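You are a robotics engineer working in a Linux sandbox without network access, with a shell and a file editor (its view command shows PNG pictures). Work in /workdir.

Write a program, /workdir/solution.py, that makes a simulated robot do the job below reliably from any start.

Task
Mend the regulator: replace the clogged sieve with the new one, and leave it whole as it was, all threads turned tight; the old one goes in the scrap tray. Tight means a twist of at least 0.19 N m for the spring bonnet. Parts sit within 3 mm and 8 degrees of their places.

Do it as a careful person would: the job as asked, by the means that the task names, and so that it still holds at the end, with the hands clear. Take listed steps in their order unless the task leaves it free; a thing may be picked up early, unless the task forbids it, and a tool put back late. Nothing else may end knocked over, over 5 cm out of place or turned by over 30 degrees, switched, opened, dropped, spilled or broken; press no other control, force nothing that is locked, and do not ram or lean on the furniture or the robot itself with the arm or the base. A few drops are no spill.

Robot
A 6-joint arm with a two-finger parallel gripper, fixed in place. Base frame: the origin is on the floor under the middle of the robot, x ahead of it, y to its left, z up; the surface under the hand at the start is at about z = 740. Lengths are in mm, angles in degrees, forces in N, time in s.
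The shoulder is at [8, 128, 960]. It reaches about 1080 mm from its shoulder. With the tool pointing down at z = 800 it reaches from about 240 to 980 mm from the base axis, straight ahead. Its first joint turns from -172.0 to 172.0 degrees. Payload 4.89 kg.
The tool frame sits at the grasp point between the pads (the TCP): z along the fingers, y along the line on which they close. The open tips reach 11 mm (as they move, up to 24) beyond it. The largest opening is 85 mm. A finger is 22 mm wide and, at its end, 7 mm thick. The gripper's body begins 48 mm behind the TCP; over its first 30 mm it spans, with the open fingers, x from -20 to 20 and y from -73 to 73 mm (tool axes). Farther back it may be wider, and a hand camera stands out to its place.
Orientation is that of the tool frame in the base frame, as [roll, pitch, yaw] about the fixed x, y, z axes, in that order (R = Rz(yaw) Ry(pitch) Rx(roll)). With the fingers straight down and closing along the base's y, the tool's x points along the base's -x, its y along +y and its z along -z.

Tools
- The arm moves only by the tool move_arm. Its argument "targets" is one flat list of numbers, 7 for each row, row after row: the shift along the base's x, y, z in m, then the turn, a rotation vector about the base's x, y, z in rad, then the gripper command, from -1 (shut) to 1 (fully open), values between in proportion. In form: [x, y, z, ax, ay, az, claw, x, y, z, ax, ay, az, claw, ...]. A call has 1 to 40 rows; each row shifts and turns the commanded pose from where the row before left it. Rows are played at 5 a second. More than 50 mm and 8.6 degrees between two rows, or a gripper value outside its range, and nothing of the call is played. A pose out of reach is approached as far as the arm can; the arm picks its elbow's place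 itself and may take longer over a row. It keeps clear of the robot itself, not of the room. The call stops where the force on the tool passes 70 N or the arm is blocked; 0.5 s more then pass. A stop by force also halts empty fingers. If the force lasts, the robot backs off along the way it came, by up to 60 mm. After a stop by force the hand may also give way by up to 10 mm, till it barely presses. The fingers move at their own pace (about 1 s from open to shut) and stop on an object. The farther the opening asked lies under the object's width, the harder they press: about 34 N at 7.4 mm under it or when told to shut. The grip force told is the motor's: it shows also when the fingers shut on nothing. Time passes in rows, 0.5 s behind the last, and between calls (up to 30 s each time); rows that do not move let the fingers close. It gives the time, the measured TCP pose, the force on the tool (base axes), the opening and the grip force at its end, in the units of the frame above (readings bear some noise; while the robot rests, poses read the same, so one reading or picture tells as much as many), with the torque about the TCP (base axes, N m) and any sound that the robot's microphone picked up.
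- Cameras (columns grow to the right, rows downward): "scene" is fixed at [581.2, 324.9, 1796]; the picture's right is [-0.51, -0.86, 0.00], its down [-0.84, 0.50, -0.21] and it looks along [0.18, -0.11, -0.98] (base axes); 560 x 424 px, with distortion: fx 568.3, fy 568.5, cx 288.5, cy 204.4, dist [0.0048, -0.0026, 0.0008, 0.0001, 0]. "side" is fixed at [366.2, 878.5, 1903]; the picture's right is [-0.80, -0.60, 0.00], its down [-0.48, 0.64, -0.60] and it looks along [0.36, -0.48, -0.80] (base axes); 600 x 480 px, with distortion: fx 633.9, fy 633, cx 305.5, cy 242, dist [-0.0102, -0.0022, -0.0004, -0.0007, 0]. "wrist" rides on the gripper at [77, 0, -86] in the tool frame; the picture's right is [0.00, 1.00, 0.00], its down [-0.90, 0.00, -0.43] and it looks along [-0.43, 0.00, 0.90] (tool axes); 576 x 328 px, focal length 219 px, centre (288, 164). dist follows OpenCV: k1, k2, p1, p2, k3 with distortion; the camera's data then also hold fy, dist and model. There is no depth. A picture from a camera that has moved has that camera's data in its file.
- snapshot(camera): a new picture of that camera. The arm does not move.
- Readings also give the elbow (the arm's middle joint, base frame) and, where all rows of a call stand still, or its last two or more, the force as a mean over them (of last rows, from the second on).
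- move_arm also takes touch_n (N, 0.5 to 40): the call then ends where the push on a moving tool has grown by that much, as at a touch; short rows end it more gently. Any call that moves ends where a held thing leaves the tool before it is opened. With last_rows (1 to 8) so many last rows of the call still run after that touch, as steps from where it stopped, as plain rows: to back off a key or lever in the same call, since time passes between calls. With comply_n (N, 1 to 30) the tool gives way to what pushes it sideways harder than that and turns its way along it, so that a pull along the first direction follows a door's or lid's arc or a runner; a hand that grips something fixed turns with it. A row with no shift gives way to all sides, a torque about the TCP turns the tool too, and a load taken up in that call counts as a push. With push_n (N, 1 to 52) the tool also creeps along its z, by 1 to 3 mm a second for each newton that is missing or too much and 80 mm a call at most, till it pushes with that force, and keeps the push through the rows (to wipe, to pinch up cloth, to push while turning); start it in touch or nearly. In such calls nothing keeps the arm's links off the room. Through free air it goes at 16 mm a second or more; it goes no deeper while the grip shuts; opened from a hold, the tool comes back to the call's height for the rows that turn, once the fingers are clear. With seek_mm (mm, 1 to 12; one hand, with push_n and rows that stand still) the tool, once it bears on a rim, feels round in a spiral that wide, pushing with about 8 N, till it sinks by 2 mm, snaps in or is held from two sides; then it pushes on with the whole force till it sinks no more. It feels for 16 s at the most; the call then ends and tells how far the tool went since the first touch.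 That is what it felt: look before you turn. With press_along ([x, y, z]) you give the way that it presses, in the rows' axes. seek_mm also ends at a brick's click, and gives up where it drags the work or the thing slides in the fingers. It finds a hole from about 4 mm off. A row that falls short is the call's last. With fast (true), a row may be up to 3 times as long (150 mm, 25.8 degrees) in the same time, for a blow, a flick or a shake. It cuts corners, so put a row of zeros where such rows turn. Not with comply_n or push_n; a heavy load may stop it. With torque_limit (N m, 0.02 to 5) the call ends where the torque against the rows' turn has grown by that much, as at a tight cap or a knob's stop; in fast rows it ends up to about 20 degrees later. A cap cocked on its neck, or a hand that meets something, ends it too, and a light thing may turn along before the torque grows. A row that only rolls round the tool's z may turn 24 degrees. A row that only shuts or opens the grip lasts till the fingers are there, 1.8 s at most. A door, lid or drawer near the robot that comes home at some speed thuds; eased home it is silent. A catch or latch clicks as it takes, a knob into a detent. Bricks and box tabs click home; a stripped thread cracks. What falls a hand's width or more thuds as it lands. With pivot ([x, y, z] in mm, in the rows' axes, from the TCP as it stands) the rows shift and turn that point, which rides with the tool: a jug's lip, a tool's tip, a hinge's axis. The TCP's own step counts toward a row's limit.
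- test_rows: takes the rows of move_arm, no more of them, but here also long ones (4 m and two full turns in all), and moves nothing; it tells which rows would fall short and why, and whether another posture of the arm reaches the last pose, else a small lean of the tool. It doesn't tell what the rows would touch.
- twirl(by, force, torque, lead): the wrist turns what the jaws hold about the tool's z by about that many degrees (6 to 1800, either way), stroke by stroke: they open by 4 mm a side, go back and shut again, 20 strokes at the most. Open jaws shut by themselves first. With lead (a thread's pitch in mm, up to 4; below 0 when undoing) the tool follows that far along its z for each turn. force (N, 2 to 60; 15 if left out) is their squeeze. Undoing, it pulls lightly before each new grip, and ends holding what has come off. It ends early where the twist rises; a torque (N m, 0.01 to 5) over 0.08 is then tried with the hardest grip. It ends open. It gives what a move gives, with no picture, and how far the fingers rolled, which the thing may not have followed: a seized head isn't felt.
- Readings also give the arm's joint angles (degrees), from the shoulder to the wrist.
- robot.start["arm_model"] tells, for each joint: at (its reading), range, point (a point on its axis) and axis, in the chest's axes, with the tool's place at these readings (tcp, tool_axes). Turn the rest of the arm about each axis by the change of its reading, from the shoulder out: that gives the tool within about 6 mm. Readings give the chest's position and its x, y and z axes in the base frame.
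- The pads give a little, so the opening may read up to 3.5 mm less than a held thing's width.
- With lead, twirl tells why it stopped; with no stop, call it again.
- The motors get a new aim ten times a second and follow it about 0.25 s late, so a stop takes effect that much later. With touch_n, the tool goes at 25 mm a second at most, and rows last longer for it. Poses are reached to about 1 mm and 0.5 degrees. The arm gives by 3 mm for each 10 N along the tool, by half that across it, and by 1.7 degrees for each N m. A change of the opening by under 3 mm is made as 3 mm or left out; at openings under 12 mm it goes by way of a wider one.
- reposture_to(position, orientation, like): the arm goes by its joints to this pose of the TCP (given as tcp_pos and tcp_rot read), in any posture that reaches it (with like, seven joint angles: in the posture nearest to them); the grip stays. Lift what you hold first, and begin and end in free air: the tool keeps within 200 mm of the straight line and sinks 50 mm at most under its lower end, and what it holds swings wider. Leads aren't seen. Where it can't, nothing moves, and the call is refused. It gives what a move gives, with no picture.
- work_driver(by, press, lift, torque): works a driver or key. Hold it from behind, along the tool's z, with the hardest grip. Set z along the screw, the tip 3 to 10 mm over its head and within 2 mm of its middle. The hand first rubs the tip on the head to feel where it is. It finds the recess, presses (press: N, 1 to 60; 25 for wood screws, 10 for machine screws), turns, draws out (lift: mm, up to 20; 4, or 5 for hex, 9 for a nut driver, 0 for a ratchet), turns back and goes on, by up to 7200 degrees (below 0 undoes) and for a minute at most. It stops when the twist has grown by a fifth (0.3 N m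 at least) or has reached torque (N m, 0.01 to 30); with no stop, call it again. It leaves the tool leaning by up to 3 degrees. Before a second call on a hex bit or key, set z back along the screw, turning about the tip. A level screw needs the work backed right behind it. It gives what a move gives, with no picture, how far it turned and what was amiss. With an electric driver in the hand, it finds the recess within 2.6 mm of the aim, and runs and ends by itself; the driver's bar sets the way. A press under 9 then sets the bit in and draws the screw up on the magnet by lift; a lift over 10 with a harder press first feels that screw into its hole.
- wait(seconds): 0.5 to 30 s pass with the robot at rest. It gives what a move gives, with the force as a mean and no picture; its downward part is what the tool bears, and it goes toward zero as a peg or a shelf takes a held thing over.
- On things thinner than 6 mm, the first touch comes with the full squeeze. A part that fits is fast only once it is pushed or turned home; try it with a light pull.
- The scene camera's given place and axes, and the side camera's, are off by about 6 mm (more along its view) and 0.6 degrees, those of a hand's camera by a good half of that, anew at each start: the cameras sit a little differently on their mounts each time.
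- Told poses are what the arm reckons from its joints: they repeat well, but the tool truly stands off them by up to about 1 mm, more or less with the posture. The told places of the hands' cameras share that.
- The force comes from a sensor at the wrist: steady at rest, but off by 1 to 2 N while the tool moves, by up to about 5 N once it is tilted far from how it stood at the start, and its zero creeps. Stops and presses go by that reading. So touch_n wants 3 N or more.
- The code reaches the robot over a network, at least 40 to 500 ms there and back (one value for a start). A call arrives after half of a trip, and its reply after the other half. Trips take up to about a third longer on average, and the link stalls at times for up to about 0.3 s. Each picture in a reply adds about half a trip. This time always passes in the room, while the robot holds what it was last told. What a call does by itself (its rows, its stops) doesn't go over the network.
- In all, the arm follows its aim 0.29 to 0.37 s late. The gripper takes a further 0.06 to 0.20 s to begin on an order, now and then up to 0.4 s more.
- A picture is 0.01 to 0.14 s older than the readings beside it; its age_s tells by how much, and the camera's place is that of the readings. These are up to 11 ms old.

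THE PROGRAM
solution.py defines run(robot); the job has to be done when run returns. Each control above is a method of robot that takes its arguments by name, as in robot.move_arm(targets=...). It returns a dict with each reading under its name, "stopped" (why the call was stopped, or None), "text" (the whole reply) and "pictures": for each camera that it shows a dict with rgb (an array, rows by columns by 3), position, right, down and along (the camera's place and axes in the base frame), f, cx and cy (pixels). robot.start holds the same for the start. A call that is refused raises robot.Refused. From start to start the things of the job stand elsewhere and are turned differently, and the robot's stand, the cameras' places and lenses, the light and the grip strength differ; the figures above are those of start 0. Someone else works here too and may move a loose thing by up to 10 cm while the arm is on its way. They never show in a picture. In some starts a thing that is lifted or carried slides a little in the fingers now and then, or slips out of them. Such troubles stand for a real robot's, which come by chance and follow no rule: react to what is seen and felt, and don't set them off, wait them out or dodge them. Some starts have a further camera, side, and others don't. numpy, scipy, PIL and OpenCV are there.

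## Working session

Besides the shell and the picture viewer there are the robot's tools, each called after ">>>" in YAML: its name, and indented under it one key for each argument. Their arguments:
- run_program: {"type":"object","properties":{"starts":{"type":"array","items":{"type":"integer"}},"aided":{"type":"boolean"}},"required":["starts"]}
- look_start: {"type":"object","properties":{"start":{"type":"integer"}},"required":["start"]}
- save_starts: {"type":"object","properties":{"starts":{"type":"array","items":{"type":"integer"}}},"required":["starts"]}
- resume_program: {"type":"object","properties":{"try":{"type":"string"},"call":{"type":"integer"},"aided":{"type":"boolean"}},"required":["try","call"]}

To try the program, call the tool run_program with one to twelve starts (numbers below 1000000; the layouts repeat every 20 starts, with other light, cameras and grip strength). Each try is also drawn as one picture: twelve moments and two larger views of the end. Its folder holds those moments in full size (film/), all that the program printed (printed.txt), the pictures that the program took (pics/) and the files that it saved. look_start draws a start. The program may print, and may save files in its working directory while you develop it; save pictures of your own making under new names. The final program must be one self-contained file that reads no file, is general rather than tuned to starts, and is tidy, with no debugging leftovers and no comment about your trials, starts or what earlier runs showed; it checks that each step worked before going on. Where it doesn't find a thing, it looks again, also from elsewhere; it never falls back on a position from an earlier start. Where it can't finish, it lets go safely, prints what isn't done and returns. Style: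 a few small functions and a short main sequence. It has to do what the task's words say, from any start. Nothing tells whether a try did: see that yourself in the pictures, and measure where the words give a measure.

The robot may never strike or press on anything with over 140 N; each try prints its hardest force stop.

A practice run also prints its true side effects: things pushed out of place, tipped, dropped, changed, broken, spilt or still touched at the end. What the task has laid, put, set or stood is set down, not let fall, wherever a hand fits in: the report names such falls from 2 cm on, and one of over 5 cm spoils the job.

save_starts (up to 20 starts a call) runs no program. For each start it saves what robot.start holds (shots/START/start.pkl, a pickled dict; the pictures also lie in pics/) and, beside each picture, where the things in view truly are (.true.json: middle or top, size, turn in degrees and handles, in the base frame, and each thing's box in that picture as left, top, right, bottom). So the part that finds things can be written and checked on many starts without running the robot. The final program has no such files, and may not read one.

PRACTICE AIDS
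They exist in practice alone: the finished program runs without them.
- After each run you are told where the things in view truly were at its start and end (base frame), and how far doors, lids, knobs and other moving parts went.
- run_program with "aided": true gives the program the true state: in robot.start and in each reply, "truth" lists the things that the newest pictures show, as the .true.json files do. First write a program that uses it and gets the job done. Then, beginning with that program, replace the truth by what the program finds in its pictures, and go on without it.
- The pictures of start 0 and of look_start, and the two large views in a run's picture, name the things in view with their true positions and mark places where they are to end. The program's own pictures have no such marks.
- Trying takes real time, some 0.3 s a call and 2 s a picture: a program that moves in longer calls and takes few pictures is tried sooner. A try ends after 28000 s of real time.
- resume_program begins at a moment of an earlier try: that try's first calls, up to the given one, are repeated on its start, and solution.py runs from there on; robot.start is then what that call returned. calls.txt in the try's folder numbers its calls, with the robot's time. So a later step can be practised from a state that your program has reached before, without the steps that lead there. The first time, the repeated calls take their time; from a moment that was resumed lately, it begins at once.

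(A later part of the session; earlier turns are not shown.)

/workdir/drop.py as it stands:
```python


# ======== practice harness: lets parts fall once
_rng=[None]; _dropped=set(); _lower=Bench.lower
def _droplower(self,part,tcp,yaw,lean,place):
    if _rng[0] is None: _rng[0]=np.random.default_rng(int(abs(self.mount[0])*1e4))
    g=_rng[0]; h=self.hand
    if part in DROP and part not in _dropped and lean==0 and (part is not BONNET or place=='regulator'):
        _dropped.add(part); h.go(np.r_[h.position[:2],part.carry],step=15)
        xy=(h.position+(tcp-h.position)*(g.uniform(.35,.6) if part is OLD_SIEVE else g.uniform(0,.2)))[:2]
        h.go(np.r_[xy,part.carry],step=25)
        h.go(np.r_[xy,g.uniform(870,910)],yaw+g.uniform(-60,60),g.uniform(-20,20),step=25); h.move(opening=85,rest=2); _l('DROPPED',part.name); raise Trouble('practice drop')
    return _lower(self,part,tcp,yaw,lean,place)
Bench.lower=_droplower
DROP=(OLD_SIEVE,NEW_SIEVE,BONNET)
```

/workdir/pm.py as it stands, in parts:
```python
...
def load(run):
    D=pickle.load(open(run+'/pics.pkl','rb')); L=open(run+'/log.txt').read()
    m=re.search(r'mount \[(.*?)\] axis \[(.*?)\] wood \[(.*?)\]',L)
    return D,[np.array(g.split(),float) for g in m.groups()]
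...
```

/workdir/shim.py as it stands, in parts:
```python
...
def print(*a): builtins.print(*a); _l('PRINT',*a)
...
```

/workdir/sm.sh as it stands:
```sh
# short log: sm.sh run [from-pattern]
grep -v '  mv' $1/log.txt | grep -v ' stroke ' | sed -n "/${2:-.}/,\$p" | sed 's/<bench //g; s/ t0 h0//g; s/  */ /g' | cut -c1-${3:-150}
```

```bash
cd /workdir; grep -B7 'PRINT Trying' runs/031_start124/log.txt | cut -c1-150; grep -B7 'PRINT Trying' runs/031_start126/log.txt | cut -c1-150;  python3 - <<'E'
import pickle, numpy as np, cv2
P=pickle.load(open('runs/031_start124/pics.pkl','rb'))
for i in (22,27,40,41,42,43,45): print(i,P[i]['t'],[(t['name'][:12],t.get('centre'),t.get('tilt')) for t in P[i]['truth'] if t['name'] in('valve cartridge','slip ring','valve spring','spring plate')])
P=pickle.load(open('runs/031_start126/pics.pkl','rb'))
for i in range(41,50): print(i,P[i]['t'],[(t['name'][:12],t.get('centre'),t.get('tilt')) for t in P[i]['truth'] if t['name'] in('spring bonnet',)])
E
```

```text
 225.6 #101 astray valve <regulator [730.2 391.2 801. ] t0 h0> -> [0.9 0.2] share 0.99 pic 22
      mv 229.3 ok [731.0, 391.3, 853.2] d [0.  0.  0.4] y0 l0.0 w 40.8 g 32.4 F [0.5, 0.0, 0.5] T 0.0 j7 20.5  
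      mv 231.9 ok [730.6, 391.1, 929.3] d [-0.4 -0.2 -0.7] y0 l0.0 w 40.8 g 32.1 F [0.0, 0.4, -1.2] T -0.03 j7 20.5  
      mv 234.7 NO [586.9, 276.6, 930.4] d [0.1 0.6 0.4] y-0 l0.3 w 32.1 g 0.1 F [0.3, -0.3, 0.2] T -0.01 j7 14.8  stopped in row 9: the held thing lef
 234.7 #104 lower valve [586.8 276.  792.2] 0 0.00 bench TROUBLE stopped in row 9: the held thing left the tool; the commanded pose is now the measure
      mv 236.2 ok [586.6, 276.4, 930.5] d [-0.3 -0.2  0.1] y-0 l0.3 w 61.2 g 0.0 F [-0.1, -0.4, 0.1] T 0.0 j7 14.8  
      mv 238.0 ok [586.6, 276.5, 959.6] d [ 0.   0.1 -0.4] y-0 l0.3 w 61.2 g 0.0 F [0.2, -0.1, -0.9] T -0.01 j7 14.8  
PRINT Trying again: stopped in row 9: the held thing left the tool; the commanded pose is now the measured one
--
      mv 385.3 ok [617.7, 291.5, 790.7] d [ 0.5  0.  -0.3] y0 l0.0 w 60.9 g 0.0 F [0.1, -0.3, 1.3] T -0.02 j7 15.0 {'touch_n': 8} 
 385.3 #166 astray valve <bench [617.2 291.5 740. ] t0 h0> -> [0.2 0.7] share 0.94 pic 40
      mv 388.3 ok [617.7, 291.5, 791.0] d [0.  0.  0.3] y0 l0.0 w 41.1 g 26.8 F [0.3, 0.0, 1.7] T -0.02 j7 15.0  
      mv 390.7 NO [617.5, 291.3, 875.2] d [ -0.2  -0.2 -54.8] y0 l0.1 w 32.1 g 0.2 F [0.7, -0.1, 0.3] T -0.01 j7 15.0  stopped in row 8: the held thin
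 390.7 #168 lower valve [730.9 391.3 851. ] 0 0.00 regulator TROUBLE stopped in row 8: the held thing left the tool; the commanded pose is now the mea
      mv 392.2 ok [617.5, 291.3, 875.4] d [0.  0.  0.2] y0 l0.1 w 60.9 g 0.1 F [0.5, -0.3, 0.1] T -0.02 j7 15.0  
      mv 394.8 ok [617.1, 291.1, 959.7] d [-0.4 -0.2 -0.3] y0 l0.1 w 60.9 g 0.1 F [0.5, -0.1, 0.6] T -0.02 j7 15.0  
PRINT Trying again: stopped in row 8: the held thing left the tool; the commanded pose is now the measured one
      mv 333.8 ok [680.3, 290.1, 960.0] d [-0.1  0.2  0. ] y0 l-0.0 w 85.3 g 0.1 F [0.9, -0.9, -0.4] T 0.0 j7 13.5  
      mv 335.6 ok [585.0, 358.5, 960.3] d [0.1 0.4 0.3] y31 l0.0 w 85.3 g 0.0 F [0.9, -0.5, -0.4] T 0.01 j7 -9.4  
 335.6 #179 confirm bonnet <bench [542.2 332.  740. ] t0 h0> 960.00 -> <bench [542.  332.2 740. ] t0 h0> L 0.90 pic 43 ERR [ 0.  -0.8  0. ] tilt 0
      mv 338.2 ok [542.5, 332.2, 959.8] d [ 0.5 -0.1 -0.2] y0 l0.0 w 55.2 g 0.1 F [0.5, -0.7, -0.9] T 0.01 j7 21.7  
      mv 345.3 NO [542.6, 332.5, 818.7] d [0.6 0.2 5.7] y-0 l0.4 w 55.2 g 0.3 F [0.3, -0.9, 1.7] T 0.03 j7 21.3 {'touch_n': 8} stopped in row 31: the 
 345.3 #181 reach_for bonnet <bench [542.  332.2 740. ] t0 h0> 0 0 TROUBLE stopped in row 31: the force on the tool changed by as much as was asked; t
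      mv 348.1 ok [542.5, 331.8, 959.1] d [-0.1 -0.7 -0.9] y-0 l0.4 w 55.2 g 0.0 F [0.3, -0.6, -1.1] T -0.01 j7 21.6  
PRINT Trying again: stopped in row 31: the force on the tool changed by as much as was asked; the commanded pose now lies on the row's line, as far al
22 225.6 [('valve cartri', [730.0, 390.0, 830.0], 0), ('slip ring', [730.0, 390.0, 849.0], 0), ('valve spring', [730.0, 390.0, 868.0], 0), ('spring plate', [730.0, 390.0, 888.0], 0)]
27 259.6 [('valve cartri', [617.0, 290.0, 770.0], 0), ('slip ring', [617.0, 289.0, 789.0], 0), ('spring plate', [616.0, 291.0, 828.0], 0)]
40 385.3 [('valve cartri', [617.0, 290.0, 770.0], 0), ('slip ring', [617.0, 289.0, 789.0], 0), ('valve spring', [616.0, 290.0, 808.0], 0), ('spring plate', [616.0, 291.0, 828.0], 0)]
41 396.9 [('valve cartri', [617.0, 289.0, 770.0], 0), ('slip ring', [617.0, 289.0, 789.0], 0), ('spring plate', [616.0, 290.0, 828.0], 0)]
42 407.7 [('valve cartri', [617.0, 289.0, 770.0], 0), ('slip ring', [617.0, 289.0, 789.0], 0), ('valve spring', [616.0, 290.0, 808.0], 0), ('spring plate', [616.0, 290.0, 828.0], 0)]
43 427.6 [('valve cartri', [731.0, 391.0, 830.0], 0), ('slip ring', [731.0, 391.0, 849.0], 0), ('valve spring', [730.0, 391.0, 868.0], 0), ('spring plate', [730.0, 392.0, 888.0], 0)]
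45 439.4 [('valve cartri', [731.0, 391.0, 830.0], 0), ('slip ring', [731.0, 391.0, 849.0], 0), ('valve spring', [730.0, 391.0, 868.0], 0), ('spring plate', [730.0, 392.0, 888.0], 0)]
41 329.6 [('spring bonne', [542.0, 333.0, 792.0], 0)]
42 332.5 [('spring bonne', [542.0, 333.0, 792.0], 0)]
43 335.6 [('spring bonne', [542.0, 333.0, 792.0], 0)]
44 350.0 [('spring bonne', [566.0, 385.0, 792.0], 0)]
45 352.2 [('spring bonne', [566.0, 385.0, 792.0], 0)]
46 355.3 [('spring bonne', [566.0, 385.0, 792.0], 0)]
47 359.3 [('spring bonne', [566.0, 385.0, 792.0], 0)]
48 361.4 [('spring bonne', [566.0, 385.0, 792.0], 0)]
49 364.4 [('spring bonne', [566.0, 385.0, 792.0], 0)]
```

```bash
cd /workdir; cp core.py core_v4.py; cat core.py shim.py drop.py > solution.py; python3 -c "import solution" && rm -f log.txt
```

```text
(no output)
```

>>> run_program:
  starts: [43,45,46,52,58,116]
  aided: true

```text
start 43: the program ran to its end; ended at 900 s after 421 calls; force stops 0; side effects: none; picture: runs/032_start43/film.png
truly, at the start (base frame, mm): new sieve middle [539.0, 440.0, 762.0], turned -80.0 degrees; spring bonnet middle [680.0, 290.0, 865.0], turned -90.0 degrees; scrap top [650.0, 10.0, 744.0], turned -90.0 degrees; scrap tray middle [650.0, 10.0, 755.0], turned -90.0 degrees
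truly, at the end (base frame, mm): new sieve middle [681.0, 290.0, 814.0], turned -133.0 degrees; spring bonnet middle [680.0, 290.0, 865.0], turned 114.0 degrees; clogged sieve middle [644.0, 17.0, 762.0], turned -84.0 degrees; scrap top [650.0, 10.0, 744.0], turned -90.0 degrees; scrap tray middle [650.0, 10.0, 755.0], turned -90.0 degrees; yellow parts bin middle [970.0, -190.0, 770.0], turned -90.0 degrees; regulator leaflet middle [919.0, 371.0, 873.0], turned -102.0 degrees
Trying again: practice drop
Trying again: practice drop
Trying again: the new sieve is no longer where it was
Trying again: stopped in row 5: the held thing left the tool; the commanded pose is now the measured one
Trying again: practice drop
The regulator is mended.

start 45: the program ran to its end; ended at 941 s after 391 calls; force stops 0; side effects: pr old was dropped, not set down; picture: runs/032_start45/film.png
truly, at the start (base frame, mm): new sieve middle [712.0, 624.0, 762.0], turned 141.0 degrees; spring bonnet middle [730.0, 390.0, 865.0], turned -90.0 degrees; scrap top [700.0, 110.0, 744.0], turned -90.0 degrees
truly, at the end (base frame, mm): new sieve middle [712.0, 624.0, 762.0], turned 141.0 degrees; slip ring middle [583.0, 276.0, 789.0], turned -90.0 degrees; spring plate middle [582.0, 276.0, 828.0], turned -90.0 degrees; spring bonnet middle [590.0, 391.0, 792.0], turned -90.0 degrees; clogged sieve middle [-41.0, 164.0, 64.0], turned -68.0 degrees; scrap top [700.0, 110.0, 744.0], turned -90.0 degrees; yellow parts bin middle [1020.0, -90.0, 770.0], turned -90.0 degrees; scrap tray middle [700.0, 110.0, 755.0], turned -90.0 degrees
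Trying again: practice drop
Trying again: the fingers missed the clogged sieve
Trying again: the fingers missed the clogged sieve
Trying again: the fingers missed the clogged sieve
Trying again: the fingers missed the clogged sieve
Trying again: the fingers missed the clogged sieve
Trying again: the fingers missed the clogged sieve
Could not scrap the clogged sieve: the clogged sieve would not go to the tray.
Trying again: the fingers missed the clogged sieve
Trying again: the fingers missed the clogged sieve
Trying again: the fingers missed the clogged sieve
Trying again: the fingers missed the clogged sieve
Trying again: the fingers missed the clogged sieve
Trying again: the fingers missed the clogged sieve
Trying again: the fingers missed the clogged sieve
Could not scrap the clogged sieve: the clogged sieve would not go to the tray.
Not done: scrap the clogged sieve, put in the new sieve, put back the valve, screw the bonnet on tight, see that the clogged sieve is in the tray.

start 46: the program ran to its end; ended at 834 s after 377 calls; force stops 0; side effects: none; picture: runs/032_start46/film.png
truly, at the start (base frame, mm): new sieve middle [483.0, 246.0, 762.0], turned -130.0 degrees; spring bonnet middle [680.0, 290.0, 865.0], turned -90.0 degrees; scrap top [650.0, 10.0, 744.0], turned -90.0 degrees; scrap tray middle [650.0, 10.0, 755.0], turned -90.0 degrees
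truly, at the end (base frame, mm): new sieve middle [680.0, 290.0, 814.0], turned 51.0 degrees; spring bonnet middle [680.0, 290.0, 865.0], turned -156.0 degrees; clogged sieve middle [642.0, 7.0, 762.0], turned 95.0 degrees; scrap top [649.0, 10.0, 744.0], turned -90.0 degrees; scrap tray middle [649.0, 10.0, 755.0], turned -90.0 degrees; yellow parts bin middle [970.0, -190.0, 770.0], turned -90.0 degrees; regulator leaflet middle [909.0, 363.0, 873.0], turned -82.0 degrees
Trying again: practice drop
Trying again: practice drop
Trying again: practice drop
The regulator is mended.

start 52: the program ran to its end; ended at 941 s after 419 calls; force stops 0; side effects: none; picture: runs/032_start52/film.png
truly, at the start (base frame, mm): new sieve middle [527.0, 650.0, 762.0], turned 115.0 degrees; spring bonnet middle [680.0, 590.0, 865.0], turned -90.0 degrees; scrap top [650.0, 310.0, 744.0], turned -90.0 degrees
truly, at the end (base frame, mm): new sieve middle [680.0, 590.0, 814.0], turned 31.0 degrees; spring bonnet middle [680.0, 590.0, 865.0], turned 94.0 degrees; clogged sieve middle [649.0, 301.0, 762.0], turned 158.0 degrees; scrap top [652.0, 305.0, 744.0], turned -93.0 degrees; scrap tray middle [652.0, 305.0, 755.0], turned -93.0 degrees; regulator leaflet middle [986.0, 552.0, 873.0], turned -70.0 degrees; yellow parts bin middle [970.0, 110.0, 770.0], turned -90.0 degrees
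Trying again: practice drop
Trying again: practice drop
Trying again: stopped in row 7: the held thing left the tool; the commanded pose is now the measured one
Trying again: stopped in row 9: the held thing left the tool; the commanded pose is now the measured one
Trying again: the new sieve slipped out
Trying again: practice drop
The regulator is mended.

start 58: the program ran to its end; ended at 682 s after 295 calls; force stops 0; side effects: none; picture: runs/032_start58/film.png
truly, at the start (base frame, mm): new sieve middle [751.0, 296.0, 762.0], turned 139.0 degrees; spring bonnet middle [680.0, 190.0, 865.0], turned -90.0 degrees; scrap top [650.0, -90.0, 744.0], turned -90.0 degrees; scrap tray middle [650.0, -90.0, 755.0], turned -90.0 degrees
truly, at the end (base frame, mm): new sieve middle [680.0, 190.0, 814.0], turned 168.0 degrees; spring bonnet middle [680.0, 190.0, 865.0], turned -80.0 degrees; clogged sieve middle [651.0, -91.0, 766.0], turned -86.0 degrees; scrap top [650.0, -90.0, 744.0], turned -90.0 degrees; scrap tray middle [650.0, -90.0, 755.0], turned -90.0 degrees; regulator leaflet middle [963.0, 163.0, 873.0], turned -70.0 degrees; yellow parts bin middle [970.0, -290.0, 770.0], turned -90.0 degrees
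Trying again: practice drop
Trying again: practice drop
Trying again: practice drop
The regulator is mended.

start 116: the program ran to its end; ended at 784 s after 360 calls; force stops 0; side effects: none; picture: runs/032_start116/film.png
truly, at the start (base frame, mm): new sieve middle [573.0, 682.0, 762.0], turned -119.0 degrees; spring bonnet middle [680.0, 440.0, 865.0], turned -90.0 degrees; scrap top [650.0, 160.0, 744.0], turned -90.0 degrees; scrap tray middle [650.0, 160.0, 755.0], turned -90.0 degrees
truly, at the end (base frame, mm): new sieve middle [680.0, 440.0, 814.0], turned 36.0 degrees; spring bonnet middle [680.0, 440.0, 865.0], turned -164.0 degrees; clogged sieve middle [641.0, 163.0, 762.0], turned -155.0 degrees; scrap top [650.0, 158.0, 744.0], turned -89.0 degrees; scrap tray middle [650.0, 158.0, 755.0], turned -89.0 degrees; yellow parts bin middle [970.0, -40.0, 770.0], turned -90.0 degrees; regulator leaflet middle [1036.0, 415.0, 873.0], turned -94.0 degrees
Trying again: practice drop
Trying again: practice drop
Trying again: practice drop
The regulator is mended.
```

```bash
cd /workdir; ./sm.sh runs/032_start45 'DROPPED' | head -22; ./sm.sh runs/032_start52 'left the tool' | head -50 | grep -v 'astray\|seated\|free_spot' | cut -c1-140
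```

```text
DROPPED clogged sieve
PRINT Trying again: practice drop
 322.0 #147 seated clogged sieve -> None 
 333.7 #152 confirm clogged sieve [1152.3 -362.6 757.5] t90 h147> 1100.00 -> None 
 354.3 #160 confirm clogged sieve <tray [741.2 25.2 761.5] t90 h154> 1100.00 -> None 
 362.7 #164 confirm clogged sieve [606.5 381.5 740. ]> 1100.00 -> None 
 373.1 #168 confirm clogged sieve [697.1 161.6 757.5] t90 h-1> 1100.00 -> None 
 382.8 #172 confirm clogged sieve [768. 194. 740.]> 1100.00 -> None 
 392.3 #176 confirm clogged sieve [ 473.2 -266. 740. ]> 1100.00 -> None 
 399.1 #180 confirm clogged sieve [ 642. -274. 740.]> 1100.00 -> None 
 446.7 #200 confirm clogged sieve [ 618. -276. 740.]> 1100.00 -> [ 647.8 -270. 740. ]> L 0.77 pic 56
 451.6 #203 confirm clogged sieve [ 647.8 -270. 740. ]> 960.00 -> [ 687.2 -269. 740. ]> L 0.76 pic 57
 451.6 #203 search clogged sieve [729.6 390.7 792. ] -> [ 687.2 -269. 740. ]> L 0.76 pic 57
 461.4 #208 find_tray -> [700.9 110.2 744. ] 
PRINT Trying again: the fingers missed the clogged sieve
 486.4 #216 confirm clogged sieve [ 687.2 -269. 740. ]> 960.00 -> None 
 499.1 #221 seated clogged sieve -> None 
 511.4 #226 confirm clogged sieve [ 652.8 -270. 740. ]> 1100.00 -> [ 658. -270. 740.]> L 0.81 pic 64
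 516.1 #229 confirm clogged sieve [ 658. -270. 740.]> 960.00 -> None 
 521.6 #232 confirm clogged sieve [ 764.5 -270. 740. ]> 1100.00 -> [ 783. -269. 740.]> L 0.80 pic 66
 526.3 #235 confirm clogged sieve [ 783. -269. 740.]> 960.00 -> [ 777.5 -268.5 740. ]> L 0.83 pic 67
 526.3 #235 search clogged sieve [ 687.2 -269. 740. ] -> [ 777.5 -268.5 740. ]> L 0.83 pic 67
 428.7 #211 lower bonnet [518.6 432. 813.2] 0 0.00 bench TROUBLE stopped in row 7: the held thing left the tool; the commanded pose is now t
PRINT Trying again: stopped in row 7: the held thing left the tool; the commanded pose is now the measured one
 434.6 #215 confirm new sieve [581. 566. 757.5] t90 h130> 960.00 -> [596.2 579.4 757.5] t90 h132> L 1.00 pic 49 ERR [ 14.2 -16.6 23.5] tilt 
 437.0 #217 confirm bonnet [532.5 548.5 740. ]> 960.00 -> [533. 548.2 740. ]> L 0.93 pic 50 ERR [-1. -0.8 0. ] tilt 0
 472.9 #229 lower bonnet [517.7 432. 812.9] 0 0.00 bench -> None high 0.2 off [0.2 0.1]
 480.2 #234 confirm new sieve [596.2 579.4 757.5] t90 h132> 960.00 -> [597. 578.8 757.5] t90 h133> L 1.00 pic 54 ERR [ 15. -17.2 23.5] tilt 
 504.0 #242 lower new sieve [488.3 270.8 768.9] 18.31 0 bench TROUBLE stopped in row 9: the held thing left the tool; the commanded pose is 
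PRINT Trying again: stopped in row 9: the held thing left the tool; the commanded pose is now the measured one
 510.1 #246 confirm new sieve [597. 578.8 757.5] t90 h133> 960.00 -> [592.3 565.5 757.5] t90 h134> L 1.00 pic 56 ERR [ 14.3 -16.5 24.5] tilt
 545.0 #256 lower new sieve [487.8 270.8 768.8] 108.31 0 bench TROUBLE the new sieve slipped out
PRINT Trying again: the new sieve slipped out
 552.8 #260 confirm new sieve [592.3 565.5 757.5] t90 h134> 960.00 -> None 
 569.4 #270 confirm new sieve [510.1 195.9 757.5] t90 h266> 1100.00 -> [508. 178.8 740. ]> L 0.98 pic 62 ERR [-2. -0.2 0. ] tilt 0
 573.5 #273 confirm new sieve [508. 178.8 740. ]> 960.00 -> [508. 179. 740.]> L 1.00 pic 63 ERR [-2. 0. 0.] tilt 0
 573.5 #273 search new sieve [592.3 565.5 757.5] -> [508. 179. 740.]> L 1.00 pic 63 ERR [-2. 0. 0.] tilt 0
 612.5 #282 lower new sieve [679.2 590.2 842.4] 15 0.00 regulator -> None high 5.7 off [0.1 0. ]
 630.0 #293 confirm valve [439. 605. 740.]> 960.00 -> [438. 605. 740.]> L 0.78 pic 68 ERR [-1. 0. 0.] tilt 0
 658.3 #301 lower valve [679.1 590.2 850.4] 0 0.00 regulator -> None high 0.1 off [0.6 0.5]
 674.4 #312 confirm bonnet [518. 432. 740.]> 960.00 -> [517.5 432. 740. ]> L 0.90 pic 73 ERR [-1.5 0. 0. ] tilt 0
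DROPPED bonnet
PRINT Trying again: practice drop
 700.4 #323 confirm bonnet [517.5 432. 740. ]> 960.00 -> None 
 714.2 #332 confirm bonnet [661.1 456.5 779.5] t104 h340> 1100.00 -> [663.1 455.1 779.5] t104 h340> L 0.97 pic 79 ERR [-49.9 18.1 62.5] tilt
 717.8 #335 confirm bonnet [663.1 455.1 779.5] t104 h340> 960.00 -> [662.7 455. 779.5] t104 h340> L 0.96 pic 80 ERR [-50.3 18. 62.5] tilt 10
 717.8 #335 search bonnet [517.5 432. 740. ] -> [662.7 455. 779.5] t104 h340> L 0.96 pic 80 ERR [-50.3 18. 62.5] tilt 103
 761.3 #346 lower bonnet [525.5 533.3 768. ] -56.85 0 bench -> None high -0.1 off [0.3 0.4]
 805.2 #357 lower bonnet [538.2 513.7 809.5] 123.15 -74.00 bench -> None high -1.9 off [0.7 0.5]
 814.9 #362 confirm bonnet [542. 508. 740.]> 960.00 -> [541.8 508. 740. ]> L 0.93 pic 84 ERR [-1.2 0. 0. ] tilt 0
 841.3 #370 lower bonnet [679.6 590.2 885.9] 0 0.00 regulator -> None high 6.4 off [-0.4 -0.3]
```

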